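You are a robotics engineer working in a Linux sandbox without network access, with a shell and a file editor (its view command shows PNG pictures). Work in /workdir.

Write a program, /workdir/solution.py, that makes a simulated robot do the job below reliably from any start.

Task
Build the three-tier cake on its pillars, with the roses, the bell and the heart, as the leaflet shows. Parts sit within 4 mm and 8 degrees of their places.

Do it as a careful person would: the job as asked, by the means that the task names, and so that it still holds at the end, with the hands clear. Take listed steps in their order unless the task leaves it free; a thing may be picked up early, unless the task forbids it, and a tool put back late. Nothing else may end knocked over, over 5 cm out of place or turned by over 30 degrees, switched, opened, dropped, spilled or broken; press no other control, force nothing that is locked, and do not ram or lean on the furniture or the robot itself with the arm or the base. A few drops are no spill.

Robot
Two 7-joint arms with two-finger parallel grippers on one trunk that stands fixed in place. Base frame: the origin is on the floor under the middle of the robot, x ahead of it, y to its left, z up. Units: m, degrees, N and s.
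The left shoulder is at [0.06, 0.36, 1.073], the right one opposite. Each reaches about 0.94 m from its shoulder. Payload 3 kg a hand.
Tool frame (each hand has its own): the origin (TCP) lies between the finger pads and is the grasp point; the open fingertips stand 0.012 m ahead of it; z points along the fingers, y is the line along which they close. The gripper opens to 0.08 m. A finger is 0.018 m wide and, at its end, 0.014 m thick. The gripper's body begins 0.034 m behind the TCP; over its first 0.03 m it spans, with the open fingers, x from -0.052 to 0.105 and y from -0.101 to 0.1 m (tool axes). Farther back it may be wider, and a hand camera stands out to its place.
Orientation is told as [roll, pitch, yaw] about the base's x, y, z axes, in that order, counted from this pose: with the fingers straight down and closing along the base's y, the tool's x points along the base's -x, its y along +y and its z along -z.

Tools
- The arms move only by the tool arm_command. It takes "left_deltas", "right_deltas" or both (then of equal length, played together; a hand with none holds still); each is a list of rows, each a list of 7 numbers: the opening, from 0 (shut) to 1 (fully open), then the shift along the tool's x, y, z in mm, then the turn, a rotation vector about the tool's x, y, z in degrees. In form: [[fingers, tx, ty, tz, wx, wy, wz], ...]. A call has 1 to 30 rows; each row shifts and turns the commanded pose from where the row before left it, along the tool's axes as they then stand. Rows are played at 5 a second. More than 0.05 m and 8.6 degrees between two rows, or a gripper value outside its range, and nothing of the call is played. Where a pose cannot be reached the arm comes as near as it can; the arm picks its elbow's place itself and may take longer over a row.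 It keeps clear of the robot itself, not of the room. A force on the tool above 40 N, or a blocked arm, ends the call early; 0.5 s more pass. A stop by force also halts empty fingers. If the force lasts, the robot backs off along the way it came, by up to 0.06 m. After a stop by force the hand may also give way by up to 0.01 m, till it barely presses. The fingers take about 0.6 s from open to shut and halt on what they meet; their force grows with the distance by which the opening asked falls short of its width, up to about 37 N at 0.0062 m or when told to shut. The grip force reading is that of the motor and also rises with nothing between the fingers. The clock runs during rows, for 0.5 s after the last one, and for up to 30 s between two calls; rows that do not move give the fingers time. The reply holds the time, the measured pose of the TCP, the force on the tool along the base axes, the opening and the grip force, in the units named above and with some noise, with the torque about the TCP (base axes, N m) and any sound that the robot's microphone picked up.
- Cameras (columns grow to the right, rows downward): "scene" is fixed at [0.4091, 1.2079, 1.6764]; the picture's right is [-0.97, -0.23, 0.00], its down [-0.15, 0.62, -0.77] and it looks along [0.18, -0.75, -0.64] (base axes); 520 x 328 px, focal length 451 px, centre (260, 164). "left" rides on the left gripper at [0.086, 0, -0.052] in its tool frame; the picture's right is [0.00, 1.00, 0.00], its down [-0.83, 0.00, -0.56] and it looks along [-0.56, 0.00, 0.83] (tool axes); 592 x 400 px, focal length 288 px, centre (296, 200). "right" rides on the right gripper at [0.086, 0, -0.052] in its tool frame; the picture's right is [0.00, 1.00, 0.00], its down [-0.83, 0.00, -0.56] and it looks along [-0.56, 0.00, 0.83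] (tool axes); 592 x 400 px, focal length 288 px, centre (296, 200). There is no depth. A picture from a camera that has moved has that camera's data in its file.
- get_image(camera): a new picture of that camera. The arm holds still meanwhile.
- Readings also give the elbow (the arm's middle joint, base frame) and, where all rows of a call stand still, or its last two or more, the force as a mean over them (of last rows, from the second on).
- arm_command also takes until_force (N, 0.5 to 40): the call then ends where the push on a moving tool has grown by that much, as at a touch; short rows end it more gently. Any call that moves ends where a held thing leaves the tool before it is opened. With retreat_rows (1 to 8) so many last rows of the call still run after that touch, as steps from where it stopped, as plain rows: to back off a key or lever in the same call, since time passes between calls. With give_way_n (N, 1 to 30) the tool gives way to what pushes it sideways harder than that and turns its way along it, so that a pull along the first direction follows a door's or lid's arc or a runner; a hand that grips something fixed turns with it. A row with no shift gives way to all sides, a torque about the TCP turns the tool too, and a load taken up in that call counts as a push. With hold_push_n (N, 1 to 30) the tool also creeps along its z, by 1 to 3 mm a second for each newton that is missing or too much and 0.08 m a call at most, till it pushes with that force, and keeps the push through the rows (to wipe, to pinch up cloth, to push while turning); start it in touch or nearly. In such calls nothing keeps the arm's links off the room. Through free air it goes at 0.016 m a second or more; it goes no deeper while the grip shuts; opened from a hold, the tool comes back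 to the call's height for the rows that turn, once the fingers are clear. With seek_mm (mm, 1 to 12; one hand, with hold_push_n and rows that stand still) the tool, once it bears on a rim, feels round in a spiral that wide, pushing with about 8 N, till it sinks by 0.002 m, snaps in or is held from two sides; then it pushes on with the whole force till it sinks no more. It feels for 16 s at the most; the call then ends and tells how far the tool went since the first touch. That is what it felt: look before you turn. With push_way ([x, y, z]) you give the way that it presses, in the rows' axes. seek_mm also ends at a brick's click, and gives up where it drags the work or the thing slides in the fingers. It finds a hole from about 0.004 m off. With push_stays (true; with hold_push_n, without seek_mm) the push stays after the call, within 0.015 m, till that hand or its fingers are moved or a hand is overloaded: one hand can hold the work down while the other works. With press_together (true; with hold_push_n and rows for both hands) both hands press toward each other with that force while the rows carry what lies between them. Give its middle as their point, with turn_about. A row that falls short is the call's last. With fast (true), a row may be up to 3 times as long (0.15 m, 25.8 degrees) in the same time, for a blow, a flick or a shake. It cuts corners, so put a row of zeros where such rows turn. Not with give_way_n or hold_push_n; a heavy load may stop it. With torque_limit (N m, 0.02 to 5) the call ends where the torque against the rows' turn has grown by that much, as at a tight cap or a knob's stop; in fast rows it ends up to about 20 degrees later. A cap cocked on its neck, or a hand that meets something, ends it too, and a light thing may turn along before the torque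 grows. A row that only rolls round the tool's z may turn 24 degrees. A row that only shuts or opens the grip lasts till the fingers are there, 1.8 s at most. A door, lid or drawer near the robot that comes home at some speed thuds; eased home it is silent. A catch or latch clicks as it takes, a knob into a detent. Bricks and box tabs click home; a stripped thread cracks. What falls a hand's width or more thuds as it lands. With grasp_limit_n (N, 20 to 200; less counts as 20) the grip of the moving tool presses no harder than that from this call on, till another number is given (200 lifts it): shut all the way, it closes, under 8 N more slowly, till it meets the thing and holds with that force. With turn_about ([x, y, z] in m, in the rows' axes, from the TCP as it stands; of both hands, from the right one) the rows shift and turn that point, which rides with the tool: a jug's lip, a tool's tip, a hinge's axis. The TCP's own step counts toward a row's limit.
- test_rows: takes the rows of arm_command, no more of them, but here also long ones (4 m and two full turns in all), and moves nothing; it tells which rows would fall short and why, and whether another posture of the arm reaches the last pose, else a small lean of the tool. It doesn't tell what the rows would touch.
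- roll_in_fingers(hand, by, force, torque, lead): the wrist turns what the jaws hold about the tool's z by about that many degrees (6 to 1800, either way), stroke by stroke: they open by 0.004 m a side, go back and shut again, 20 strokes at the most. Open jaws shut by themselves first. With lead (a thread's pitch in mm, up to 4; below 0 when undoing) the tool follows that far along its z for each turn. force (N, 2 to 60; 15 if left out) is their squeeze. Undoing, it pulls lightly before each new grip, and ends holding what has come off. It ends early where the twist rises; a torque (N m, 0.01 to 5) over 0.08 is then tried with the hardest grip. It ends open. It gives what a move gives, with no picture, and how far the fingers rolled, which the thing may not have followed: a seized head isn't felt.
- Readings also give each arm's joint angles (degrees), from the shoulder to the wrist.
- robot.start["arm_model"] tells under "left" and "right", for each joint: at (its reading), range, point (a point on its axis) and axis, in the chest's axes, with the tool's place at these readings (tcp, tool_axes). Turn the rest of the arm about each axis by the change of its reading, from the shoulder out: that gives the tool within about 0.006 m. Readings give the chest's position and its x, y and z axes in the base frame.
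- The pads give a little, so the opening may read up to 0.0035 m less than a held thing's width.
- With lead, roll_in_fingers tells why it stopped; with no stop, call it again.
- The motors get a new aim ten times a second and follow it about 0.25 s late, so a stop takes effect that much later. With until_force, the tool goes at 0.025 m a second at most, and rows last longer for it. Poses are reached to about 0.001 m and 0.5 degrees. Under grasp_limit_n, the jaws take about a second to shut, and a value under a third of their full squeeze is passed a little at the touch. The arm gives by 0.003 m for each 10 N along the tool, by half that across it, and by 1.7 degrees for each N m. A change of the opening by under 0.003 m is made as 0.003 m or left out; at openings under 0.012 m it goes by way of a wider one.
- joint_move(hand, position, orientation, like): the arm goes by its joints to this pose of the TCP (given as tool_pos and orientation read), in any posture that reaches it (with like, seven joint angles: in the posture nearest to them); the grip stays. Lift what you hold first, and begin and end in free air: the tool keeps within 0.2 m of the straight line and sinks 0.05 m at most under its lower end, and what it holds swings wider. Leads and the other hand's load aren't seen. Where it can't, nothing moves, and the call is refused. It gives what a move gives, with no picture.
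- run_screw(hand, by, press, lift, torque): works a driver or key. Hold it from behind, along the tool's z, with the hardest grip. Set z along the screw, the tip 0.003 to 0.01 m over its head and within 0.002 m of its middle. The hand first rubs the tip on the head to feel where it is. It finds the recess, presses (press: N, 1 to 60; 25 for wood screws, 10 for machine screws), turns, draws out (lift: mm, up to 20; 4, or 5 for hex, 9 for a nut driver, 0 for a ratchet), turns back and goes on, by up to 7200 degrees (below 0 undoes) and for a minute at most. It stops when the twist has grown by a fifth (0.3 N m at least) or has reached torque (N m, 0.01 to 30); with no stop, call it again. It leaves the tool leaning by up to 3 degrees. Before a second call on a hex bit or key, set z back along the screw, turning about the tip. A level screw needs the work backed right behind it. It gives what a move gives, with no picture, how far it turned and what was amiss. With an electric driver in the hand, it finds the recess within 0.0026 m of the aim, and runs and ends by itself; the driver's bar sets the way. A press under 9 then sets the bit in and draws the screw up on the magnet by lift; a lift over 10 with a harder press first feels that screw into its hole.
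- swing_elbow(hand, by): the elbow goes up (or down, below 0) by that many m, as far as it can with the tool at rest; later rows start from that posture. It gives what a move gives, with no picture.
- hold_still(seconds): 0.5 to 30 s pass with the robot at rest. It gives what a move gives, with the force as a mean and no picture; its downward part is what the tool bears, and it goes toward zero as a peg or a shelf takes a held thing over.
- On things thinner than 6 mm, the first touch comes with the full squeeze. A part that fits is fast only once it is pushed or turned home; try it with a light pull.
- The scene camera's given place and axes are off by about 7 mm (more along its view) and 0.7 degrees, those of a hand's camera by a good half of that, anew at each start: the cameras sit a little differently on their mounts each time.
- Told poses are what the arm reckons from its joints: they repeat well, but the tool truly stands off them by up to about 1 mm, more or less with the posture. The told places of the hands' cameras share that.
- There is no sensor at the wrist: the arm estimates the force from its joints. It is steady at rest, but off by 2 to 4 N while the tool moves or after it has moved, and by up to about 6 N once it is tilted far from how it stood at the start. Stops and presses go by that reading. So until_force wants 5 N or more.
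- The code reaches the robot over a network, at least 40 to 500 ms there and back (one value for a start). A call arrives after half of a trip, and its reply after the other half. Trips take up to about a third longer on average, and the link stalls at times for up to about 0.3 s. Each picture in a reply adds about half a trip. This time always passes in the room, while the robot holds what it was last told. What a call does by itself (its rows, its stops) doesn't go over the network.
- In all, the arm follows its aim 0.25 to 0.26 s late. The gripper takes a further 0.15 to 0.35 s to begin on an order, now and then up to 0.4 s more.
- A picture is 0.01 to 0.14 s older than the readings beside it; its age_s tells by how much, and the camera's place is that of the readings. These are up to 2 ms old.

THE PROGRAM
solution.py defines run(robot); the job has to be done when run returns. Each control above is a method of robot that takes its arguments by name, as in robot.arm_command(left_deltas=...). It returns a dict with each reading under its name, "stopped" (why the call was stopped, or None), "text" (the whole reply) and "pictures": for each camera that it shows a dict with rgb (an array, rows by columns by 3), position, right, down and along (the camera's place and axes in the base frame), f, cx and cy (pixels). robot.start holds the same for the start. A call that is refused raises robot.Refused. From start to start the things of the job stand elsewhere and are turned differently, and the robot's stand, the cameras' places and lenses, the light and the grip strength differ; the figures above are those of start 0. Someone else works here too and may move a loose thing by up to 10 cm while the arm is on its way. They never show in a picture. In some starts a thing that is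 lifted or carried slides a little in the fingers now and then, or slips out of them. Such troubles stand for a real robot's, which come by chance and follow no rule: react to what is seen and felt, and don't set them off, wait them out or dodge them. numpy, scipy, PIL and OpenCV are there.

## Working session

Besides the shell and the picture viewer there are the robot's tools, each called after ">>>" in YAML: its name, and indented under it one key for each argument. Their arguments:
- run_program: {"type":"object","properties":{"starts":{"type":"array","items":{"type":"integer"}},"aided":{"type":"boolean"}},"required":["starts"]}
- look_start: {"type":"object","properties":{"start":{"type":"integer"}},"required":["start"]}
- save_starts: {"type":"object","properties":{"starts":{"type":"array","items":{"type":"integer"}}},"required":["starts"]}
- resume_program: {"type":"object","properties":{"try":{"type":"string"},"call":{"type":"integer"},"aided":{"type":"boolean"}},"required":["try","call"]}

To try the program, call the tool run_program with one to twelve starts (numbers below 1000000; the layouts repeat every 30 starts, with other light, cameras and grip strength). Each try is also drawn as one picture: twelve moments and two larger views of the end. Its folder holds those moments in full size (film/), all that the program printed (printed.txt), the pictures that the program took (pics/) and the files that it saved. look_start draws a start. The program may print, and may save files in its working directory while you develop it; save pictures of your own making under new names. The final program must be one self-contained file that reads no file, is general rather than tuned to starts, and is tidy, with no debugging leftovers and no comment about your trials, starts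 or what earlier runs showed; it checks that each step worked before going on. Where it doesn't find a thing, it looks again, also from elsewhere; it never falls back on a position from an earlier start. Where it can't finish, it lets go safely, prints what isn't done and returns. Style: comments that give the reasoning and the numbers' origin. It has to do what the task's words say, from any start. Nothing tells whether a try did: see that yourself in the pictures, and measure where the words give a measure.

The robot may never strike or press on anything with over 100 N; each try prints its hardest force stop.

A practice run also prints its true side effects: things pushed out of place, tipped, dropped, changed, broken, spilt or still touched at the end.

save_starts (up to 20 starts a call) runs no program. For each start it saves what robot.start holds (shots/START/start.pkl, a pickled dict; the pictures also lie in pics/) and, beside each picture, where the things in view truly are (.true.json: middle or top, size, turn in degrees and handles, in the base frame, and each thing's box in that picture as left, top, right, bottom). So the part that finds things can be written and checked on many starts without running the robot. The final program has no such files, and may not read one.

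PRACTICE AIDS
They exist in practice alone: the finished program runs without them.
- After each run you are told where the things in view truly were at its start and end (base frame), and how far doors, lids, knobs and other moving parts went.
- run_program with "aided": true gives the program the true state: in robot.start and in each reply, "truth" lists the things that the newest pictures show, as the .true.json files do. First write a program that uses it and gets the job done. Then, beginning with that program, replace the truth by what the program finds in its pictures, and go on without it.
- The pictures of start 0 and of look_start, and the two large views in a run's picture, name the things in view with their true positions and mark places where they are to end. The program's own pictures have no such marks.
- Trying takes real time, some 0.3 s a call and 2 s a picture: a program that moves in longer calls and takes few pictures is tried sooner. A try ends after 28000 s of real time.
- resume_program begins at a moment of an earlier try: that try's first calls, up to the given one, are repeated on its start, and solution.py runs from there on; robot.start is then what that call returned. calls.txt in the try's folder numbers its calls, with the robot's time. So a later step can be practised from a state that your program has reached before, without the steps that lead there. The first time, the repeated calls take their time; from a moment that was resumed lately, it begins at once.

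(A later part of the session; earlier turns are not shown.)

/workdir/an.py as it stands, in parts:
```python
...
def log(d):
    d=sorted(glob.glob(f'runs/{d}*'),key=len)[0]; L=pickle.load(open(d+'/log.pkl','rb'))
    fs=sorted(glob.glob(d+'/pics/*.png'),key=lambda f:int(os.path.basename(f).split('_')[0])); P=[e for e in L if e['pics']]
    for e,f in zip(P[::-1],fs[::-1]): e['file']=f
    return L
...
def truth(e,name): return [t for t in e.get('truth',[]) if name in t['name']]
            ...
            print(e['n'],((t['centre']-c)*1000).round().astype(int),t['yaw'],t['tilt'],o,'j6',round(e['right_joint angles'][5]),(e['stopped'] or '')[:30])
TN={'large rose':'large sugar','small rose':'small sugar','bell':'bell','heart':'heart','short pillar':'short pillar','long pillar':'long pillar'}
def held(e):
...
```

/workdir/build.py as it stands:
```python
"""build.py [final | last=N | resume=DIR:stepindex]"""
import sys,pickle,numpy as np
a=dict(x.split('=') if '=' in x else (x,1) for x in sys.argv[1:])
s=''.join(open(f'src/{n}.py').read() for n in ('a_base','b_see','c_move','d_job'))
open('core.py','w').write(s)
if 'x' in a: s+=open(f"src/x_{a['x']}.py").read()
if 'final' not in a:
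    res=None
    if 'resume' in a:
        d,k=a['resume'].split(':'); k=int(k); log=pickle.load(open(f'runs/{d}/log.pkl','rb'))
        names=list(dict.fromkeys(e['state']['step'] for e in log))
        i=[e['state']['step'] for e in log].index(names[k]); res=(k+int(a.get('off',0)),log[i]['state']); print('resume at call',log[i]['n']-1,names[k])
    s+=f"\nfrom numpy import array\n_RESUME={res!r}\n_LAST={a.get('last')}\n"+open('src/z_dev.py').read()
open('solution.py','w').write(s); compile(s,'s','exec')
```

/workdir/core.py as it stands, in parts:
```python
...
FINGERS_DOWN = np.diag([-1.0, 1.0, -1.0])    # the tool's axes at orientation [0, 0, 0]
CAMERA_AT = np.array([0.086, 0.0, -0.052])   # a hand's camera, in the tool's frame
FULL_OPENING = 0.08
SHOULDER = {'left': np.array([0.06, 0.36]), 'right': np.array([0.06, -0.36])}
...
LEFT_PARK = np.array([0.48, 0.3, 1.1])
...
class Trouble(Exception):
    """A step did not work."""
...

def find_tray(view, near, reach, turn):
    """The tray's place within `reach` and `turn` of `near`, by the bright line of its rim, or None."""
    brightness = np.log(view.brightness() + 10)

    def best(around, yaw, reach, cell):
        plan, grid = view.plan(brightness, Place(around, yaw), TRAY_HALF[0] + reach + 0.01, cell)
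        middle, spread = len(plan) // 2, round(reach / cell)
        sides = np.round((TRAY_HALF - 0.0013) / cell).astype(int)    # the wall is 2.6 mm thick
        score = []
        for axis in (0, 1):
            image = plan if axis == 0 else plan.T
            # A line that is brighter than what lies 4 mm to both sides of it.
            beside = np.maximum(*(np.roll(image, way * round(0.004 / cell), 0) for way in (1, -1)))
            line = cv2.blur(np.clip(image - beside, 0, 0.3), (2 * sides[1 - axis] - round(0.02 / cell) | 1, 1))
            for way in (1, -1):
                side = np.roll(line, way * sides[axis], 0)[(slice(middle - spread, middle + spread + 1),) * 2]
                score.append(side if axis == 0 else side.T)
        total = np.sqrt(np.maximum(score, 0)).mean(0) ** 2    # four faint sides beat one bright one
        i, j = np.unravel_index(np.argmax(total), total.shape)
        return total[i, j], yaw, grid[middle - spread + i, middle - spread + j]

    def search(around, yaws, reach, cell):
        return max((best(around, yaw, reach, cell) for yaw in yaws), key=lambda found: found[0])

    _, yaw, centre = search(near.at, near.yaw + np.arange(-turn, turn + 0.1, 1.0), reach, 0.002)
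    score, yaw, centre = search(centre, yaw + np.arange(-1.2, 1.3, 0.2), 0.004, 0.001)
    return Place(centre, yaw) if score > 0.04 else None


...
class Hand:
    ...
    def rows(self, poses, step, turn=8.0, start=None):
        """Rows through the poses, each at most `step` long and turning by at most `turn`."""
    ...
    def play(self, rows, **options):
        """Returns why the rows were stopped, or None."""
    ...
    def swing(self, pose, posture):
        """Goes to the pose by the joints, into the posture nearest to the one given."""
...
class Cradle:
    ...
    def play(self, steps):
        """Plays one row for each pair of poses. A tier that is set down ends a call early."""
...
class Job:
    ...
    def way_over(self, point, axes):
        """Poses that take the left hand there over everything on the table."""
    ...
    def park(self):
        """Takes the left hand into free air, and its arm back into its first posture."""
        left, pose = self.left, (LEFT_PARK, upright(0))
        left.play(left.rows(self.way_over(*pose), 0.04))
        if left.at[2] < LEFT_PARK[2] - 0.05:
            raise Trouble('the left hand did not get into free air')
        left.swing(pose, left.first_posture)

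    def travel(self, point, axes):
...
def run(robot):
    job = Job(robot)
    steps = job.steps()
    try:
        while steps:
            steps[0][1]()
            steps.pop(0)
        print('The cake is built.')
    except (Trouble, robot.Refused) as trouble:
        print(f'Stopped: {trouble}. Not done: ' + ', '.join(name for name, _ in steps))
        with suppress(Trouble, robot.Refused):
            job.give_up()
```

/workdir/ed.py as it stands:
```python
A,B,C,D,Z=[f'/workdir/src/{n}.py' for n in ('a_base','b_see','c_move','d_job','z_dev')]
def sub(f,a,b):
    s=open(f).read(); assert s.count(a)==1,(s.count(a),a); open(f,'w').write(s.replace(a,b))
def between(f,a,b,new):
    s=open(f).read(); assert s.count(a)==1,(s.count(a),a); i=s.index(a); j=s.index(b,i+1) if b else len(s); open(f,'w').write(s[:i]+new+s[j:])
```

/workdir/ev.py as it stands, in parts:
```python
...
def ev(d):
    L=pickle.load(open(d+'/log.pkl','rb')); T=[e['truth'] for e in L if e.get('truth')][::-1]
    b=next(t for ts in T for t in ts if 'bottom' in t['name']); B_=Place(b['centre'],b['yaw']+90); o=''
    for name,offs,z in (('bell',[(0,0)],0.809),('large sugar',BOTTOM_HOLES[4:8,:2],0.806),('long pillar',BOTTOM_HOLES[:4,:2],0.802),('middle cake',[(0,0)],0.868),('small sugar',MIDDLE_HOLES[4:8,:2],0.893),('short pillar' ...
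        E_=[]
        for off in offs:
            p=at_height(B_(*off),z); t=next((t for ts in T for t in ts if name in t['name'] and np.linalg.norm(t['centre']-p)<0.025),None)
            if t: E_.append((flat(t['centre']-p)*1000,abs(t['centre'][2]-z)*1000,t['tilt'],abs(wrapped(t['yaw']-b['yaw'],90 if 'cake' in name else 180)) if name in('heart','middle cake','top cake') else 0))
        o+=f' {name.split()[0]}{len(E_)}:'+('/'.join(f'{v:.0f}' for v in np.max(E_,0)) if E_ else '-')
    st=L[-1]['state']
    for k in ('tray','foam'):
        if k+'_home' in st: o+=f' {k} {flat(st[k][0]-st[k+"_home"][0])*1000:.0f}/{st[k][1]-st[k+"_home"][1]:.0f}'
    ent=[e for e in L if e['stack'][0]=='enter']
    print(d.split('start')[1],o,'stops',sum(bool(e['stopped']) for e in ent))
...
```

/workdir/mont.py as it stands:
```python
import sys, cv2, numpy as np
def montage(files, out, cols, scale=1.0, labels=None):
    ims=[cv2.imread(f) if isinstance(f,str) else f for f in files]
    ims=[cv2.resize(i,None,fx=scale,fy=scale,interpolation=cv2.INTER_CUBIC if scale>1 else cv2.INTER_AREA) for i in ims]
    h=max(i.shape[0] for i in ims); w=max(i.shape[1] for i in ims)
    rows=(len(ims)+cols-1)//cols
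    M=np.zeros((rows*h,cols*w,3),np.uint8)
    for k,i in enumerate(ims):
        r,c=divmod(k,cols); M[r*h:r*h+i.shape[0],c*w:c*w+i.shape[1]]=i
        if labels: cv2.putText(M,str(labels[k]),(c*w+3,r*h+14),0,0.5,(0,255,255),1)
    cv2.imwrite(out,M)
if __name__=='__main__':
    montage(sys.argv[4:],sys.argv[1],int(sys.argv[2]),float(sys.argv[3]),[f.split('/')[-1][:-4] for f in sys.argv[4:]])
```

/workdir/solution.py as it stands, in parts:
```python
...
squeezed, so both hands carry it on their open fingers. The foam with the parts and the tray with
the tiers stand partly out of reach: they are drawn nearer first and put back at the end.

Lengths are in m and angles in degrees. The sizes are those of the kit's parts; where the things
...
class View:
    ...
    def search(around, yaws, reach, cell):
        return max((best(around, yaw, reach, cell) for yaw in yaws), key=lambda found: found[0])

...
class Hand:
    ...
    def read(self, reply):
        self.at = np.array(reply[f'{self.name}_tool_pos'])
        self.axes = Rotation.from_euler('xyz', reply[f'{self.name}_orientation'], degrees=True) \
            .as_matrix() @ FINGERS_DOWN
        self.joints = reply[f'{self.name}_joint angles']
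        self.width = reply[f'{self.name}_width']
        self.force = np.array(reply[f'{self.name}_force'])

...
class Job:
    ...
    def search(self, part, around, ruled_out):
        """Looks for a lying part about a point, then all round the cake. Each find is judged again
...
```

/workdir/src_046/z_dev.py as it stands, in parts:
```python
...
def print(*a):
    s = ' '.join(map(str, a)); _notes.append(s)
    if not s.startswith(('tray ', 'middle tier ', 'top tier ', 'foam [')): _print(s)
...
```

```bash
cd /workdir && cat > t62.py <<'E'
from an import *
L=log('049_start16'); k=[i for i,e in enumerate(L) if e['loc'].get('part')=='short pillar' and 'insert' in e['stack']][0]
for e in L[k:k+6]:
    print(e['n'],e['call'][:5],e['stack'][:3],len(e['kw'].get('left_deltas',[])),e.get('left_tool_pos'),np.round(e.get('left_orientation',0)),np.round(e.get('left_joint angles',0)),e.get('stopped'),[l for l in e['text'].split('\n') if not l.startswith(('left_','right_','clock','chest'))][:2])
E
python3 t62.py | cut -c1-420
```

```text
222 arm_c ['move', 'travel', 'insert'] 19 [0.86, 0.2229, 0.9878] [  0. -10. -36.] [  4.  52.  10.  54.  -3.  65. -26.] None ["left joints allow a turn about the tool's z of: [190.0, -150.0]"]
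223 get_i ['look', 'insert', 'set_part'] 0 None 0 0 None ['taken']
224 arm_c ['move', 'insert', 'set_part'] 1 [0.8613, 0.2217, 0.9872] [  0. -10. -37.] [  4.  53.  10.  53.  -3.  65. -26.] None ["left joints allow a turn about the tool's z of: [190.0, -150.0]"]
225 arm_c ['move', 'settle', 'enter'] 1 [0.862, 0.2221, 0.9583] [ -0. -10. -36.] [  4.  54.  10.  54.  -3.  63. -27.] None ["left joints allow a turn about the tool's z of: [190.0, -150.0]"]
226 arm_c ['enter', 'insert', 'set_part'] 24 [0.8615, 0.2226, 0.9343] [ -0. -10. -36.] [  3.  55.  10.  56.  -3.  60. -27.] None ["left joints allow a turn about the tool's z of: [190.0, -160.0]"]
227 arm_c ['grip', 'let_go', 'insert'] 1 [0.8615, 0.2225, 0.9342] [  0. -10. -36.] [  4.  55.   9.  56.  -4.  60. -27.] None ["left joints allow a turn about the tool's z of: [190.0, -160.0]"]
```

```bash
cd /workdir && cat > t62.py <<'E'
from an import *
L=log('049_start16'); k=[i for i,e in enumerate(L) if e['n']>222 and 'park' in e['stack']][0]
for e in L[k-3:k+2]:
    print(e['n'],e['call'][:5],e['stack'][:3],len(e['kw'].get('left_deltas',[])),e.get('left_tool_pos'),np.round(e.get('left_orientation',0)),np.round(e.get('left_joint angles',0)),e.get('stopped'),[l for l in e['text'].split('\n') if not l.startswith(('left','right_','clock','chest'))][:2])
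E
python3 t62.py | cut -c1-520
```

```text
237 arm_c ['take', 'set_part', 'set_short_pillars'] 7 [0.6356, -0.0037, 0.8521] [  0. -15.  47.] [ 42.  38.  -8.  98. -14.  43.  93.] None []
238 get_i ['look', 'take', 'set_part'] 0 None 0 0 None ['taken']
239 arm_c ['move', 'travel', 'insert'] 15 [0.8465, 0.1636, 1.0276] [ -0. -14.  53.] [ 20.  65. -11.  25.  -3.  85.  69.] None []
240 arm_c ['park', 'travel', 'insert'] 12 [0.8442, 0.1638, 1.038] [ -0. -14.  53.] [ 21.  62. -12.  28.  -2.  85.  69.] None []
241 arm_c ['move', 'travel', 'insert'] 12 [0.6357, -0.0023, 0.8519] [ -0. -15.  47.] [ 46.  38. -13.  98. -10.  42.  91.] None []
```

```bash
cd /workdir && python3 - <<'E'
from an import *
L=log('049_start16')
for n in (239,240):
    e=[e for e in L if e['n']==n][0]; print(e['text'][-420:].replace('\n',' | ')); print(e['text'][:200].replace('\n',' | '))
E
```

```text
ht_orientation: [0.1, 0.1, 0.0] | right_force: [-0.3, -1.7, 0.1] | right_wrist_torque: [0.04, 0.09, 0.09] | right_width: 0.0799 | right_grasp_force: 0.1 | right_joint angles: [-6.2, -47.5, -9.4, 155.0, -7.2, 72.3, -10.4] | right_elbow: [-0.1181, -0.3539, 1.3457] | left joints allow a turn about the tool's z of: [280.0, -50.0] | chest position: [-0.0001, -0.0002, 1.0728] | chest axes: [[1.0, 0.0, 0.0], [0.0, 1.0, 0.0], [0.0, 0.0, 1.0]]
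clock: 1212.7 | left_tool_pos: [0.8465, 0.1636, 1.0276] | left_orientation: [-0.2, -14.4, 53.3] | left_force: [1.4, -3.0, 0.5] | left_wrist_torque: [0.17, 0.1, 0.15] | left_width: 0.0166 | left_grasp_force: 17.5 | 
t_orientation: [0.1, 0.1, 0.0] | right_force: [-1.1, -1.7, 0.0] | right_wrist_torque: [0.24, -0.05, 0.18] | right_width: 0.0799 | right_grasp_force: 0.1 | right_joint angles: [-6.2, -47.5, -9.4, 155.0, -7.2, 72.3, -10.4] | right_elbow: [-0.1181, -0.3539, 1.3457] | left joints allow a turn about the tool's z of: [280.0, -50.0] | chest position: [-0.0001, -0.0002, 1.0728] | chest axes: [[1.0, 0.0, 0.0], [0.0, 1.0, 0.0], [0.0, 0.0, 1.0]]
clock: 1213.7 | left_tool_pos: [0.8442, 0.1638, 1.038] | left_orientation: [-0.2, -14.4, 53.3] | left_force: [1.4, -2.3, -0.4] | left_wrist_torque: [0.25, 0.06, 0.01] | left_width: 0.0166 | left_grasp_force: 18.0
```

```bash
cd /workdir && python3 - <<'E'
from ed import *
sub(D,'''        left.play(left.rows(self.way_over(*pose), 0.04))
        if left.at[2] < LEFT_PARK[2] - 0.05:
            raise Trouble('the left hand did not get into free air')
        left.swing(pose, left.first_posture)
''','''        # A stretched arm can't rise all the way; from where it gets to, it goes straight home.
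        for way in (self.way_over(*pose), [pose]):
            left.play(left.rows(way, 0.04))
            if left.at[2] > LEFT_PARK[2] - 0.05:
                left.swing(pose, left.first_posture)
                return
        raise Trouble('the left hand did not get into free air')
''')
E
python3 build.py; cat ev.py | head -30; cat > t63.py <<'E'
from an import *
for d in ('048_start14','048_start10'):
  L=log(d)
  for i,e in enumerate(L):
    if e['loc'].get('part')=='small rose' and e['stack'][:1] in (['take'],['enter'],['let_go']) or e['stack'][:2]==['grip','let_go'] and e['loc'].get('part')=='small rose':
        t=min(truth(e,'small sugar'),key=lambda t:np.linalg.norm(np.subtract(t['centre'],e['left_tool_pos'])),default=None)
        print(d[-2:],e['n'],e['stack'][0],e['left_width'],round(e['left_orientation'][2]),t and (t['yaw']+90,t['tilt']),end=' | ' if e['stack'][0]!='grip' else '\n')
E
python3 t63.py
```

```text
"""ev.py RUN : worst errors of each kind of part against its place on the bottom tier, from the newest truth"""
from an import *
import sys
def ev(d):
    L=pickle.load(open(d+'/log.pkl','rb')); T=[e['truth'] for e in L if e.get('truth')][::-1]
    b=next(t for ts in T for t in ts if 'bottom' in t['name']); B_=Place(b['centre'],b['yaw']+90); o=''
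    for name,offs,z in (('bell',[(0,0)],0.809),('large sugar',BOTTOM_HOLES[4:8,:2],0.806),('long pillar',BOTTOM_HOLES[:4,:2],0.802),('middle cake',[(0,0)],0.868),('small sugar',MIDDLE_HOLES[4:8,:2],0.893),('short pillar',MIDDLE_HOLES[:4,:2],0.895),('top cake',[(0,0)],0.949),('heart',[(0,0)],0.982)):
        E_=[]
        for off in offs:
            p=at_height(B_(*off),z); t=next((t for ts in T for t in ts if name in t['name'] and np.linalg.norm(t['centre']-p)<0.025),None)
            if t: E_.append((flat(t['centre']-p)*1000,abs(t['centre'][2]-z)*1000,t['tilt'],abs(wrapped(t['yaw']-b['yaw'],90 if 'cake' in name else 180)) if name in('heart','middle cake','top cake') else 0))
        o+=f' {name.split()[0]}{len(E_)}:'+('/'.join(f'{v:.0f}' for v in np.max(E_,0)) if E_ else '-')
    st=L[-1]['state']
    for k in ('tray','foam'):
        if k+'_home' in st: o+=f' {k} {flat(st[k][0]-st[k+"_home"][0])*1000:.0f}/{st[k][1]-st[k+"_home"][1]:.0f}'
    ent=[e for e in L if e['stack'][0]=='enter']
    print(d.split('start')[1],o,'stops',sum(bool(e['stopped']) for e in ent))
for d in sorted(glob.glob(f'runs/{sys.argv[1]}_*'),key=lambda d:int(d.split('start')[1])): ev(d)
14 964 take 0.0215 -16 (-1.0, 2) | 14 971 enter 0.0215 -18 (-2.0, 2) | 14 972 grip 0.0304 -18 (-3.0, 0)
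14 982 take 0.0218 -17 (13.0, 5) | 14 988 enter 0.0218 -17 (13.0, 5) | 14 989 grip 0.03 -17 (11.0, 0)
14 999 take 0.0215 -17 (-2.0, 4) | 14 1006 enter 0.0215 -17 (-3.0, 4) | 14 1007 grip 0.0296 -17 (-3.0, 0)
14 1017 take 0.0215 -17 (-3.0, 0) | 14 1023 enter 0.0215 -17 (-3.0, 0) | 14 1024 grip 0.0296 -18 (-3.0, 0)
10 493 take 0.0215 -15 (3.0, 4) | 10 499 enter 0.0215 -3 (15.0, 4) | 10 500 grip 0.0305 -3 (15.0, 0)
10 510 take 0.0215 -15 (-5.0, 2) | 10 516 enter 0.0215 -3 (8.0, 1) | 10 517 enter 0.0215 -3 (8.0, 1) | 10 518 grip 0.0305 -4 (8.0, 0)
10 529 take 0.0215 -15 (0.0, 2) | 10 535 enter 0.0215 -3 (12.0, 2) | 10 536 grip 0.0304 -3 (12.0, 0)
10 546 take 0.0213 -15 (12.0, 0) | 10 552 enter 0.0213 -3 (12.0, 0) | 10 553 grip 0.0302 -3 (12.0, 0)
```

```bash
cd /workdir && python3 - <<'E'
from ed import *
sub(A,'''the tiers stand partly out of reach: they are drawn nearer first and put back at the end.
''','''the tiers stand partly out of reach: they are drawn nearer first and put back at the end. A part
that slips out of the fingers is looked for, taken up, turned upright with the right hand's help
and stood in the foam again.
''')
E
python3 build.py final && wc -l solution.py && awk 'length>120' solution.py && python3 - <<'E'
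import ast,re,collections,builtins
s=open('/workdir/solution.py').read(); t=ast.parse(s)
names=collections.Counter(re.findall(r'[A-Za-z_]\w*',re.sub(r'#.*','',s)))
print('once:',[n for n,c in names.items() if c==1 and re.search(r'(def |^|, |self\.)'+n+r'\b ?(\(|=|,)',s,re.M) and (re.search(r'def '+n+r'\b',s) or re.search(r'^'+n+r'\b',s,re.M) or re.search(r'self\.'+n+r'\b',s))])
glob={n.id for x in t.body if isinstance(x,ast.Assign) for y in x.targets for n in ast.walk(y) if isinstance(n,ast.Name)}|{x.name for x in t.body if isinstance(x,(ast.FunctionDef,ast.ClassDef))}|{a.asname or a.name for x in t.body if isinstance(x,(ast.Import,ast.ImportFrom)) for a in x.names}
def funcs(b):
    for x in b:
        if isinstance(x,ast.FunctionDef): yield x
        if isinstance(x,ast.ClassDef): yield from funcs(x.body)
for f in funcs(t.body):
    st={n.id for n in ast.walk(f) if isinstance(n,ast.Name) and isinstance(n.ctx,ast.Store)}|{a.arg for a in ast.walk(f) if isinstance(a,ast.arg)}|{n.name for n in ast.walk(f) if isinstance(n,(ast.FunctionDef,ast.ExceptHandler)) and n is not f and n.name}
    ld={n.id for n in ast.walk(f) if isinstance(n,ast.Name) and isinstance(n.ctx,ast.Load)}
    u=st-ld-{'_','self'}; d=ld-st-glob-set(dir(builtins)); sh=st&glob
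    if u or d or sh: print(f.name,'unused',u,'undefined',d,'shadows',sh)
E
```

```text
1659 solution.py
once: ['squeezed', 'CAMERA_AT', '__call__']
find_tray unused set() undefined set() shadows {'reach'}
```

```bash
cd /workdir && python3 - <<'E'
from ed import *
import re
sub(A,"CAMERA_AT = np.array([0.086, 0.0, -0.052])   # a hand's camera, in the tool's frame\n","")
s=open(B).read(); i=s.index('def find_tray'); s=s[:i]+re.sub(r'\breach\b','leeway',s[i:]); open(B,'w').write(s)
sub(D,'''    except (Trouble, robot.Refused) as trouble:
''','''    except Exception as trouble:    # whatever it was, the hands have to end safe
''')
E
python3 build.py && awk 'length>120' core.py
```

```text
(no output)
```

>>> run_program:
  starts: [84,85,86,87,88,89,90,91,92,93,94,95]

```text
start 84: the program ran to its end; ended at 940 s after 537 calls; force stops 1, the hardest at 40 N; side effects: none; picture: runs/050_start84/film.png
truly, at the start (base frame, m): bottom cake tier middle [0.743, 0.218, 0.773], turned -91.0 degrees; middle cake tier middle [0.672, 0.57, 0.794], turned -69.0 degrees; top cake tier middle [0.834, 0.525, 0.792], turned -69.0 degrees; large sugar rose middle [0.578, -0.028, 0.766], turned -84.0 degrees; small sugar rose middle [0.635, -0.021, 0.764], turned -84.0 degrees; short pillar middle [0.75, -0.008, 0.78], turned -84.0 degrees; long pillar middle [0.81, -0.002, 0.789], turned -84.0 degrees; large sugar rose middle [0.585, -0.09, 0.766], turned -84.0 degrees; small sugar rose middle [0.642, -0.083, 0.764], turned -84.0 degrees; short pillar middle [0.757, -0.07, 0.78], turned -84.0 degrees; long pillar middle [0.817, -0.063, 0.789], turned -84.0 degrees; large sugar rose middle [0.592, -0.152, 0.766], turned -84.0 degrees; small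 sugar rose middle [0.649, -0.145, 0.764], turned -84.0 degrees; short pillar middle [0.764, -0.132, 0.78], turned -84.0 degrees; long pillar middle [0.824, -0.125, 0.789], turned -84.0 degrees; large sugar rose middle [0.599, -0.213, 0.766], turned -84.0 degrees
truly, at the end (base frame, m): bottom cake tier middle [0.743, 0.218, 0.773], turned -91.0 degrees; middle cake tier middle [0.742, 0.219, 0.868], turned -92.0 degrees; top cake tier middle [0.743, 0.22, 0.949], turned -90.0 degrees; large sugar rose middle [0.814, 0.217, 0.806], turned -92.0 degrees; long pillar middle [0.779, 0.253, 0.802], turned -91.0 degrees; large sugar rose middle [0.745, 0.29, 0.806], turned -90.0 degrees; small sugar rose middle [0.743, 0.267, 0.893], turned -92.0 degrees; short pillar middle [0.719, 0.244, 0.895], turned -92.0 degrees; long pillar middle [0.778, 0.181, 0.802], turned -91.0 degrees; large sugar rose middle [0.741, 0.146, 0.806], turned -91.0 degrees; short pillar middle [0.718, 0.196, 0.895], turned -91.0 degrees; long pillar middle [0.707, 0.255, 0.802], turned -92.0 degrees; large sugar rose middle [0.671, 0.219, 0.806], turned -91.0 degrees; small sugar rose middle [0.694, 0.22, 0.893], turned -92.0 degrees; short pillar middle [0.766, 0.242, 0.895], turned -92.0 degrees; long pillar middle [0.705, 0.183, 0.802], turned -91.0 degrees
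  531 ['put_foam_back', 'g']  stopped in row 22 (left hand): the force on the tool passed its limit  [ 2.  1. -2.]
The cake is built.
calls 537

start 85: the program ran to its end; ended at 1016 s after 519 calls; force stops 0; side effects: none; picture: runs/050_start85/film.png
truly, at the start (base frame, m): bottom cake tier middle [0.765, 0.182, 0.773], turned -88.0 degrees; middle cake tier middle [0.718, 0.537, 0.794], turned -76.0 degrees; top cake tier middle [0.874, 0.473, 0.792], turned -76.0 degrees; large sugar rose middle [0.596, -0.003, 0.766], turned -90.0 degrees; small sugar rose middle [0.653, -0.002, 0.764], turned -90.0 degrees; short pillar middle [0.769, -0.002, 0.78], turned -90.0 degrees; long pillar middle [0.829, -0.002, 0.789], turned -90.0 degrees; large sugar rose middle [0.596, -0.065, 0.766], turned -90.0 degrees; small sugar rose middle [0.653, -0.064, 0.764], turned -90.0 degrees; short pillar middle [0.769, -0.064, 0.78], turned -90.0 degrees; long pillar middle [0.829, -0.064, 0.789], turned -90.0 degrees; large sugar rose middle [0.596, -0.127, 0.766], turned -90.0 degrees; small sugar rose middle [0.653, -0.126, 0.764], turned -90.0 degrees; short pillar middle [0.769, -0.126, 0.78], turned -90.0 degrees; long pillar middle [0.829, -0.126, 0.789], turned -90.0 degrees; large sugar rose middle [0.596, -0.189, 0.766], turned -90.0 degrees
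truly, at the end (base frame, m): bottom cake tier middle [0.765, 0.182, 0.773], turned -88.0 degrees; middle cake tier middle [0.766, 0.183, 0.868], turned -88.0 degrees; top cake tier middle [0.765, 0.184, 0.949], turned -88.0 degrees; long pillar middle [0.802, 0.146, 0.802], turned -87.0 degrees; large sugar rose middle [0.768, 0.109, 0.806], turned -89.0 degrees; large sugar rose middle [0.693, 0.179, 0.806], turned -88.0 degrees; small sugar rose middle [0.719, 0.182, 0.893], turned -88.0 degrees; long pillar middle [0.73, 0.145, 0.802], turned -81.0 degrees; heart topper middle [0.765, 0.184, 0.982], turned -89.0 degrees
The cake is built.
calls 519

start 86: the program ran to its end; ended at 1056 s after 509 calls; force stops 0; side effects: none; picture: runs/050_start86/film.png
truly, at the start (base frame, m): bottom cake tier middle [0.73, 0.197, 0.773], turned -93.0 degrees; middle cake tier middle [0.672, 0.537, 0.794], turned -68.0 degrees; top cake tier middle [0.835, 0.495, 0.792], turned -68.0 degrees; large sugar rose middle [0.605, -0.038, 0.766], turned -86.0 degrees; small sugar rose middle [0.662, -0.033, 0.764], turned -86.0 degrees; short pillar middle [0.778, -0.025, 0.78], turned -86.0 degrees; long pillar middle [0.838, -0.02, 0.789], turned -86.0 degrees; large sugar rose middle [0.61, -0.1, 0.766], turned -86.0 degrees; small sugar rose middle [0.667, -0.095, 0.764], turned -86.0 degrees; short pillar middle [0.782, -0.087, 0.78], turned -86.0 degrees; long pillar middle [0.842, -0.082, 0.789], turned -86.0 degrees; large sugar rose middle [0.614, -0.162, 0.766], turned -86.0 degrees; small sugar rose middle [0.671, -0.157, 0.764], turned -86.0 degrees; short pillar middle [0.787, -0.148, 0.78], turned -86.0 degrees; long pillar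 middle [0.847, -0.144, 0.789], turned -86.0 degrees; large sugar rose middle [0.619, -0.224, 0.766], turned -86.0 degrees
truly, at the end (base frame, m): bottom cake tier middle [0.73, 0.197, 0.773], turned -93.0 degrees; middle cake tier middle [0.731, 0.197, 0.868], turned -93.0 degrees; top cake tier middle [0.731, 0.197, 0.949], turned -95.0 degrees; long pillar middle [0.768, 0.23, 0.802], turned -94.0 degrees; large sugar rose middle [0.734, 0.269, 0.806], turned -93.0 degrees; small sugar rose middle [0.734, 0.245, 0.893], turned -91.0 degrees; short pillar middle [0.709, 0.222, 0.895], turned -95.0 degrees; short pillar middle [0.706, 0.175, 0.895], turned -92.0 degrees; long pillar middle [0.696, 0.234, 0.802], turned -94.0 degrees; large sugar rose middle [0.658, 0.201, 0.806], turned -93.0 degrees; small sugar rose middle [0.684, 0.2, 0.893], turned -93.0 degrees; short pillar middle [0.755, 0.219, 0.895], turned -95.0 degrees; long pillar middle [0.692, 0.162, 0.802], turned -96.0 degrees; heart topper middle [0.731, 0.197, 0.982], turned -93.0 degrees
The cake is built.
calls 509

start 87: the program ran to its end; ended at 876 s after 506 calls; force stops 0; side effects: none; picture: runs/050_start87/film.png
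truly, at the start (base frame, m): bottom cake tier middle [0.757, 0.196, 0.773], turned -89.0 degrees; middle cake tier middle [0.65, 0.52, 0.794], turned -87.0 degrees; top cake tier middle [0.79, 0.427, 0.792], turned -87.0 degrees; large sugar rose middle [0.618, -0.003, 0.766], turned -91.0 degrees; small sugar rose middle [0.675, -0.003, 0.764], turned -91.0 degrees; short pillar middle [0.791, -0.006, 0.78], turned -91.0 degrees; long pillar middle [0.851, -0.007, 0.789], turned -91.0 degrees; large sugar rose middle [0.616, -0.065, 0.766], turned -91.0 degrees; small sugar rose middle [0.673, -0.065, 0.764], turned -91.0 degrees; short pillar middle [0.789, -0.068, 0.78], turned -91.0 degrees; long pillar middle [0.849, -0.069, 0.789], turned -91.0 degrees; large sugar rose middle [0.615, -0.127, 0.766], turned -91.0 degrees; small sugar rose middle [0.672, -0.127, 0.764], turned -91.0 degrees; short pillar middle [0.788, -0.13, 0.78], turned -91.0 degrees; long pillar middle [0.848, -0.131, 0.789], turned -91.0 degrees; large sugar rose middle [0.614, -0.189, 0.766], turned -91.0 degrees
truly, at the end (base frame, m): bottom cake tier middle [0.757, 0.196, 0.773], turned -89.0 degrees; middle cake tier middle [0.756, 0.196, 0.868], turned -89.0 degrees; top cake tier middle [0.756, 0.195, 0.949], turned -89.0 degrees; large sugar rose middle [0.759, 0.124, 0.806], turned -89.0 degrees; large sugar rose middle [0.686, 0.195, 0.806], turned -90.0 degrees; small sugar rose middle [0.708, 0.195, 0.893], turned -90.0 degrees; heart topper middle [0.756, 0.195, 0.982], turned -88.0 degrees
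The cake is built.
calls 506

start 88: the program ran to its end; ended at 811 s after 509 calls; force stops 0; side effects: none; picture: runs/050_start88/film.png
truly, at the start (base frame, m): bottom cake tier middle [0.715, 0.194, 0.773], turned -99.0 degrees; middle cake tier middle [0.742, 0.598, 0.794], turned -106.0 degrees; top cake tier middle [0.845, 0.466, 0.792], turned -106.0 degrees; large sugar rose middle [0.587, -0.024, 0.766], turned -86.0 degrees; small sugar rose middle [0.644, -0.019, 0.764], turned -86.0 degrees; short pillar middle [0.76, -0.012, 0.78], turned -86.0 degrees; long pillar middle [0.82, -0.008, 0.789], turned -86.0 degrees; large sugar rose middle [0.591, -0.086, 0.766], turned -86.0 degrees; small sugar rose middle [0.648, -0.081, 0.764], turned -86.0 degrees; short pillar middle [0.764, -0.074, 0.78], turned -86.0 degrees; long pillar middle [0.824, -0.07, 0.789], turned -86.0 degrees; large sugar rose middle [0.595, -0.148, 0.766], turned -86.0 degrees; small sugar rose middle [0.652, -0.143, 0.764], turned -86.0 degrees; short pillar middle [0.768, -0.135, 0.78], turned -86.0 degrees; long pillar middle [0.828, -0.131, 0.789], turned -86.0 degrees; large sugar rose middle [0.6, -0.21, 0.766], turned -86.0 degrees
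truly, at the end (base frame, m): bottom cake tier middle [0.715, 0.194, 0.773], turned -99.0 degrees; middle cake tier middle [0.716, 0.195, 0.868], turned -99.0 degrees; top cake tier middle [0.716, 0.196, 0.949], turned -99.0 degrees; large sugar rose middle [0.787, 0.183, 0.806], turned -97.0 degrees; large sugar rose middle [0.726, 0.265, 0.806], turned -97.0 degrees; small sugar rose middle [0.724, 0.241, 0.893], turned -99.0 degrees; short pillar middle [0.697, 0.222, 0.895], turned -99.0 degrees; long pillar middle [0.745, 0.153, 0.802], turned -99.0 degrees; large sugar rose middle [0.705, 0.122, 0.806], turned -99.0 degrees; long pillar middle [0.685, 0.235, 0.802], turned -99.0 degrees; large sugar rose middle [0.644, 0.205, 0.806], turned -99.0 degrees; small sugar rose middle [0.669, 0.202, 0.893], turned -98.0 degrees; short pillar middle [0.743, 0.215, 0.895], turned -98.0 degrees; heart topper middle [0.715, 0.196, 0.982], turned -99.0 degrees
The cake is built.
calls 509

start 89: the program ran to its end; ended at 1014 s after 509 calls; force stops 0; side effects: none; picture: runs/050_start89/film.png
truly, at the start (base frame, m): bottom cake tier middle [0.723, 0.192, 0.773], turned -86.0 degrees; middle cake tier middle [0.69, 0.528, 0.794], turned -91.0 degrees; top cake tier middle [0.823, 0.426, 0.792], turned -91.0 degrees; large sugar rose middle [0.576, -0.013, 0.766], turned -91.0 degrees; small sugar rose middle [0.633, -0.013, 0.764], turned -91.0 degrees; short pillar middle [0.749, -0.014, 0.78], turned -91.0 degrees; long pillar middle [0.809, -0.015, 0.789], turned -91.0 degrees; large sugar rose middle [0.575, -0.075, 0.766], turned -91.0 degrees; small sugar rose middle [0.633, -0.075, 0.764], turned -91.0 degrees; short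 pillar middle [0.749, -0.076, 0.78], turned -91.0 degrees; long pillar middle [0.809, -0.077, 0.789], turned -91.0 degrees; large sugar rose middle [0.575, -0.137, 0.766], turned -91.0 degrees; small sugar rose middle [0.632, -0.137, 0.764], turned -91.0 degrees; short pillar middle [0.748, -0.138, 0.78], turned -91.0 degrees; long pillar middle [0.808, -0.139, 0.789], turned -91.0 degrees; large sugar rose middle [0.574, -0.199, 0.766], turned -91.0 degrees
truly, at the end (base frame, m): bottom cake tier middle [0.723, 0.192, 0.773], turned -86.0 degrees; middle cake tier middle [0.723, 0.193, 0.868], turned -87.0 degrees; top cake tier middle [0.724, 0.191, 0.949], turned -87.0 degrees; long pillar middle [0.761, 0.159, 0.802], turned -89.0 degrees; large sugar rose middle [0.728, 0.12, 0.806], turned -85.0 degrees; large sugar rose middle [0.651, 0.187, 0.806], turned -86.0 degrees; small sugar rose middle [0.675, 0.19, 0.893], turned -88.0 degrees; heart topper middle [0.724, 0.191, 0.982], turned -87.0 degrees
The cake is built.
calls 509

start 90: the program ran to its end; ended at 981 s after 519 calls; force stops 1, the hardest at 40 N; side effects: none; picture: runs/050_start90/film.png
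truly, at the start (base frame, m): bottom cake tier middle [0.716, 0.183, 0.773], turned -87.0 degrees; middle cake tier middle [0.647, 0.536, 0.794], turned -89.0 degrees; top cake tier middle [0.783, 0.438, 0.792], turned -89.0 degrees; large sugar rose middle [0.603, -0.013, 0.766], turned -89.0 degrees; small sugar rose middle [0.66, -0.011, 0.764], turned -89.0 degrees; short pillar middle [0.776, -0.008, 0.78], turned -89.0 degrees; long pillar middle [0.836, -0.007, 0.789], turned -89.0 degrees; large sugar rose middle [0.604, -0.075, 0.766], turned -89.0 degrees; small sugar rose middle [0.661, -0.073, 0.764], turned -89.0 degrees; short pillar middle [0.777, -0.07, 0.78], turned -89.0 degrees; long pillar middle [0.837, -0.069, 0.789], turned -89.0 degrees; large sugar rose middle [0.605, -0.137, 0.766], turned -89.0 degrees; small sugar rose middle [0.662, -0.135, 0.764], turned -89.0 degrees; short pillar middle [0.778, -0.132, 0.78], turned -89.0 degrees; long pillar middle [0.838, -0.131, 0.789], turned -89.0 degrees; large sugar rose middle [0.607, -0.199, 0.766], turned -89.0 degrees
truly, at the end (base frame, m): bottom cake tier middle [0.716, 0.183, 0.773], turned -87.0 degrees; middle cake tier middle [0.717, 0.184, 0.868], turned -86.0 degrees; top cake tier middle [0.716, 0.184, 0.949], turned -86.0 degrees; large sugar rose middle [0.712, 0.255, 0.806], turned -88.0 degrees; small sugar rose middle [0.715, 0.231, 0.893], turned -86.0 degrees; large sugar rose middle [0.72, 0.112, 0.806], turned -90.0 degrees; large sugar rose middle [0.644, 0.179, 0.806], turned -86.0 degrees; heart topper middle [0.715, 0.184, 0.982], turned -86.0 degrees
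  513 ['put_foam_back', 'g']  stopped in row 19 (left hand): the force on the tool passed its limit  [-0. -0.  2.]
The cake is built.
calls 519

start 91: the program ran to its end; ended at 921 s after 527 calls; force stops 0; side effects: none; picture: runs/050_start91/film.png
truly, at the start (base frame, m): bottom cake tier middle [0.738, 0.193, 0.773], turned -99.0 degrees; middle cake tier middle [0.708, 0.578, 0.794], turned -79.0 degrees; top cake tier middle [0.859, 0.504, 0.792], turned -79.0 degrees; large sugar rose middle [0.588, -0.058, 0.766], turned -81.0 degrees; small sugar rose middle [0.644, -0.048, 0.764], turned -81.0 degrees; short pillar middle [0.759, -0.03, 0.78], turned -81.0 degrees; long pillar middle [0.818, -0.021, 0.789], turned -81.0 degrees; large sugar rose middle [0.597, -0.119, 0.766], turned -81.0 degrees; small sugar rose middle [0.654, -0.109, 0.764], turned -81.0 degrees; short pillar middle [0.768, -0.091, 0.78], turned -81.0 degrees; long pillar middle [0.828, -0.082, 0.789], turned -81.0 degrees; large sugar rose middle [0.607, -0.18, 0.766], turned -81.0 degrees; small sugar rose middle [0.663, -0.171, 0.764], turned -81.0 degrees; short pillar middle [0.778, -0.153, 0.78], turned -81.0 degrees; long pillar middle [0.837, -0.143, 0.789], turned -81.0 degrees; large sugar rose middle [0.617, -0.241, 0.766], turned -81.0 degrees
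truly, at the end (base frame, m): bottom cake tier middle [0.738, 0.193, 0.773], turned -99.0 degrees; middle cake tier middle [0.737, 0.194, 0.868], turned -99.0 degrees; top cake tier middle [0.739, 0.193, 0.949], turned -98.0 degrees; large sugar rose middle [0.809, 0.182, 0.806], turned -99.0 degrees; long pillar middle [0.767, 0.152, 0.802], turned -95.0 degrees; large sugar rose middle [0.727, 0.123, 0.806], turned -99.0 degrees; small sugar rose middle [0.73, 0.147, 0.893], turned -98.0 degrees; large sugar rose middle [0.667, 0.205, 0.806], turned -100.0 degrees; small sugar rose middle [0.69, 0.202, 0.893], turned -98.0 degrees; heart topper middle [0.738, 0.193, 0.982], turned -99.0 degrees
The cake is built.
calls 527

start 92: the program ran to its end; ended at 826 s after 514 calls; force stops 0; side effects: none; picture: runs/050_start92/film.png
truly, at the start (base frame, m): bottom cake tier middle [0.712, 0.213, 0.773], turned -95.0 degrees; middle cake tier middle [0.757, 0.578, 0.794], turned -96.0 degrees; top cake tier middle [0.881, 0.464, 0.792], turned -96.0 degrees; large sugar rose middle [0.595, 0.002, 0.766], turned -89.0 degrees; small sugar rose middle [0.652, 0.003, 0.764], turned -89.0 degrees; short pillar middle [0.768, 0.005, 0.78], turned -89.0 degrees; long pillar middle [0.828, 0.005, 0.789], turned -89.0 degrees; large sugar rose middle [0.595, -0.06, 0.766], turned -89.0 degrees; small sugar rose middle [0.652, -0.059, 0.764], turned -89.0 degrees; short pillar middle [0.768, -0.057, 0.78], turned -89.0 degrees; long pillar middle [0.828, -0.057, 0.789], turned -89.0 degrees; large sugar rose middle [0.596, -0.122, 0.766], turned -89.0 degrees; small sugar rose middle [0.653, -0.121, 0.764], turned -89.0 degrees; short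 pillar middle [0.769, -0.119, 0.78], turned -89.0 degrees; long pillar middle [0.829, -0.119, 0.789], turned -89.0 degrees; large sugar rose middle [0.597, -0.184, 0.766], turned -89.0 degrees
truly, at the end (base frame, m): bottom cake tier middle [0.712, 0.213, 0.773], turned -95.0 degrees; middle cake tier middle [0.712, 0.213, 0.868], turned -96.0 degrees; top cake tier middle [0.711, 0.214, 0.949], turned -96.0 degrees; large sugar rose middle [0.719, 0.285, 0.806], turned -94.0 degrees; small sugar rose middle [0.717, 0.26, 0.893], turned -96.0 degrees; short pillar middle [0.691, 0.239, 0.895], turned -95.0 degrees; long pillar middle [0.679, 0.252, 0.802], turned -97.0 degrees; large sugar rose middle [0.64, 0.22, 0.806], turned -95.0 degrees; small sugar rose middle [0.665, 0.218, 0.893], turned -95.0 degrees; heart topper middle [0.711, 0.214, 0.982], turned -96.0 degrees
The cake is built.
calls 514

start 93: the program ran to its end; ended at 854 s after 513 calls; force stops 0; side effects: none; picture: runs/050_start93/film.png
truly, at the start (base frame, m): bottom cake tier middle [0.759, 0.196, 0.773], turned -88.0 degrees; middle cake tier middle [0.686, 0.544, 0.794], turned -88.0 degrees; top cake tier middle [0.824, 0.448, 0.792], turned -88.0 degrees; large sugar rose middle [0.62, 0.009, 0.766], turned -94.0 degrees; small sugar rose middle [0.677, 0.005, 0.764], turned -94.0 degrees; short pillar middle [0.793, -0.004, 0.78], turned -94.0 degrees; long pillar middle [0.853, -0.008, 0.789], turned -94.0 degrees; large sugar rose middle [0.615, -0.053, 0.766], turned -94.0 degrees; small sugar rose middle [0.672, -0.057, 0.764], turned -94.0 degrees; short pillar middle [0.788, -0.066, 0.78], turned -94.0 degrees; long pillar middle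 [0.848, -0.07, 0.789], turned -94.0 degrees; large sugar rose middle [0.611, -0.115, 0.766], turned -94.0 degrees; small sugar rose middle [0.668, -0.119, 0.764], turned -94.0 degrees; short pillar middle [0.784, -0.127, 0.78], turned -94.0 degrees; long pillar middle [0.843, -0.132, 0.789], turned -94.0 degrees; large sugar rose middle [0.606, -0.177, 0.766], turned -94.0 degrees
truly, at the end (base frame, m): bottom cake tier middle [0.759, 0.196, 0.773], turned -88.0 degrees; middle cake tier middle [0.759, 0.197, 0.868], turned -89.0 degrees; top cake tier middle [0.76, 0.198, 0.949], turned -89.0 degrees; large sugar rose middle [0.757, 0.268, 0.806], turned -87.0 degrees; small sugar rose middle [0.757, 0.245, 0.893], turned -89.0 degrees; long pillar middle [0.796, 0.161, 0.802], turned -85.0 degrees; large sugar rose middle [0.762, 0.124, 0.806], turned -89.0 degrees; heart topper middle [0.76, 0.198, 0.982], turned -88.0 degrees
The cake is built.
calls 513

start 94: the program ran to its end; ended at 939 s after 518 calls; force stops 0; side effects: none; picture: runs/050_start94/film.png
truly, at the start (base frame, m): bottom cake tier middle [0.729, 0.196, 0.773], turned -84.0 degrees; middle cake tier middle [0.661, 0.566, 0.794], turned -88.0 degrees; top cake tier middle [0.8, 0.471, 0.792], turned -88.0 degrees; large sugar rose middle [0.592, -0.001, 0.766], turned -91.0 degrees; small sugar rose middle [0.649, -0.002, 0.764], turned -91.0 degrees; short pillar middle [0.765, -0.005, 0.78], turned -91.0 degrees; long pillar middle [0.825, -0.006, 0.789], turned -91.0 degrees; large sugar rose middle [0.591, -0.063, 0.766], turned -91.0 degrees; small sugar rose middle [0.648, -0.064, 0.764], turned -91.0 degrees; short pillar middle [0.764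, -0.067, 0.78], turned -91.0 degrees; long pillar middle [0.824, -0.068, 0.789], turned -91.0 degrees; large sugar rose middle [0.589, -0.125, 0.766], turned -91.0 degrees; small sugar rose middle [0.646, -0.126, 0.764], turned -91.0 degrees; short pillar middle [0.762, -0.129, 0.78], turned -91.0 degrees; long pillar middle [0.822, -0.13, 0.789], turned -91.0 degrees; large sugar rose middle [0.588, -0.187, 0.766], turned -91.0 degrees
truly, at the end (base frame, m): bottom cake tier middle [0.729, 0.196, 0.773], turned -84.0 degrees; middle cake tier middle [0.729, 0.196, 0.868], turned -85.0 degrees; top cake tier middle [0.727, 0.196, 0.949], turned -85.0 degrees; large sugar rose middle [0.8, 0.203, 0.806], turned -84.0 degrees; small sugar rose middle [0.776, 0.2, 0.893], turned -85.0 degrees; long pillar middle [0.761, 0.235, 0.802], turned -85.0 degrees; large sugar rose middle [0.721, 0.267, 0.806], turned -85.0 degrees; small sugar rose middle [0.725, 0.243, 0.893], turned -84.0 degrees; short pillar middle [0.703, 0.218, 0.895], turned -84.0 degrees; long pillar middle [0.768, 0.163, 0.802], turned -85.0 degrees; large sugar rose middle [0.736, 0.124, 0.806], turned -84.0 degrees; long pillar middle [0.689, 0.228, 0.802], turned -86.0 degrees; large sugar rose middle [0.657, 0.189, 0.806], turned -84.0 degrees; small sugar rose middle [0.681, 0.192, 0.893], turned -85.0 degrees; short pillar middle [0.749, 0.222, 0.895], turned -86.0 degrees; heart topper middle [0.727, 0.196, 0.982], turned -83.0 degrees
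The cake is built.
calls 518

start 95: the program ran to its end; ended at 1165 s after 663 calls; force stops 0; side effects: none; picture: runs/050_start95/film.png
truly, at the start (base frame, m): bottom cake tier middle [0.746, 0.196, 0.773], turned -96.0 degrees; middle cake tier middle [0.724, 0.6, 0.794], turned -103.0 degrees; top cake tier middle [0.833, 0.472, 0.792], turned -103.0 degrees; large sugar rose middle [0.614, -0.038, 0.766], turned -87.0 degrees; small sugar rose middle [0.671, -0.035, 0.764], turned -87.0 degrees; short pillar middle [0.787, -0.029, 0.78], turned -87.0 degrees; long pillar middle [0.847, -0.026, 0.789], turned -87.0 degrees; large sugar rose middle [0.617, -0.1, 0.766], turned -87.0 degrees; small sugar rose middle [0.674, -0.097, 0.764], turned -87.0 degrees; short pillar middle [0.79, -0.091, 0.78], turned -87.0 degrees; long pillar middle [0.85, -0.088, 0.789], turned -87.0 degrees; large sugar rose middle [0.62, -0.162, 0.766], turned -87.0 degrees; small sugar rose middle [0.677, -0.159, 0.764], turned -87.0 degrees; short pillar middle [0.793, -0.153, 0.78], turned -87.0 degrees; long pillar middle [0.853, -0.15, 0.789], turned -87.0 degrees; large sugar rose middle [0.623, -0.224, 0.766], turned -87.0 degrees
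truly, at the end (base frame, m): bottom cake tier middle [0.746, 0.196, 0.773], turned -96.0 degrees; middle cake tier middle [0.746, 0.196, 0.868], turned -95.0 degrees; top cake tier middle [0.746, 0.196, 0.949], turned -92.0 degrees; large sugar rose middle [0.739, 0.123, 0.806], turned -96.0 degrees; large sugar rose middle [0.675, 0.204, 0.806], turned -97.0 degrees; small sugar rose middle [0.699, 0.201, 0.893], turned -96.0 degrees; heart topper middle [0.747, 0.196, 0.982], turned -96.0 degrees
The short pillar has slipped at the lift and is taken again.
The heart has slipped at the lift and is taken again.
It is looked for: the heart is not in its slot.
  595 ['regrip', 'fetch'] heart stopped in row 6 (left hand): the held thing left the tool; the comman [-0. -1.  1.]
The cake is built.
calls 663
```

```bash
cd /workdir && cp -r src src_050 && cat > t64.py <<'E'
from an import *
import sys,core; sys.modules['solution']=core
for s in (84,90):
    L=log(f'050_start{s}'); print('home',L[-1]['state']['foam_home'][0].round(3),round(L[-1]['state']['foam_home'][1]),'cake',L[-1]['state']['cake'][0].round(3))
    for e in L:
        if 'put_foam_back' in e['stack'] and e['call']=='arm_command' and 'locate' not in e['stack'] and 'park' not in e['stack']:
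            print(e['n'],e['stack'][0],len(e['kw']['left_deltas']),e['left_tool_pos'],np.round(e['left_orientation']),np.round(e['left_joint angles']),np.round(e['left_force']),e['state']['foam'][0][:2].round(3),round(e['state']['foam'][1]),(e['stopped'] or '')[11:200])
E
python3 t64.py | cut -c1-330
```

```text
home [ 0.703 -0.108  0.759] 6 cake [0.742 0.22  0.972]
529 move 14 [0.406, -0.0717, 0.7882] [-0.  0.  8.] [ 34.  31.  16. 125. -18.  26.  71.] [ 1. -0.  0.] [ 0.581 -0.088] 8 
530 feel 7 [0.4066, -0.0719, 0.7579] [-0.  0.  8.] [ 36.  35.  14. 124. -20.  23.  72.] [ 2. -1.  0.] [ 0.581 -0.088] 8 
531 slide 27 [0.498, -0.0787, 0.7576] [0. 0. 5.] [ 30.  43.  15. 108. -20.  32.  63.] [ 2.  1. -2.] [ 0.581 -0.088] 8 row 22 (left hand): the force on the tool passed its limit at 40 N (the readings are from after the stop); the commanded pose is now the measured one
532 slide 9 [0.5306, -0.0873, 0.7589] [0. 0. 6.] [ 29.  46.  15. 101. -19.  35.  61.] [-6.  0.  1.] [ 0.581 -0.088] 8 
533 move 1 [0.523, -0.0869, 0.7575] [ 0. -0.  6.] [ 30.  45.  15. 103. -19.  34.  62.] [ 2.  0. -1.] [ 0.581 -0.088] 8 
home [ 0.721 -0.103  0.761] 1 cake [0.716 0.186 0.974]
511 move 14 [0.4352, -0.0331, 0.7884] [-0.  0.  0.] [ 31.  29.  14. 127. -15.  25.  57.] [1. 1. 0.] [ 0.607 -0.073] 0 
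512 feel 7 [0.435, -0.0337, 0.7588] [-0.  0.  0.] [ 33.  34.  12. 126. -17.  22.  58.] [1. 0. 0.] [ 0.607 -0.073] 0 
513 slide 27 [0.5076, -0.0524, 0.7594] [-0.  0.  0.] [ 30.  40.  12. 112. -16.  30.  53.] [-0. -0.  2.] [ 0.607 -0.073] 0 row 19 (left hand): the force on the tool passed its limit at 40 N (the readings are from after the stop); the commanded pose is now the measured one
514 slide 11 [0.5515, -0.0661, 0.7605] [0. 0. 0.] [ 30.  46.  12. 101. -14.  35.  50.] [-6.  2.  3.] [ 0.607 -0.073] 0 
515 move 1 [0.5434, -0.0651, 0.7598] [0. 0. 0.] [ 30.  45.  12. 103. -15.  34.  51.] [1. 1. 2.] [ 0.607 -0.073] 0 
```

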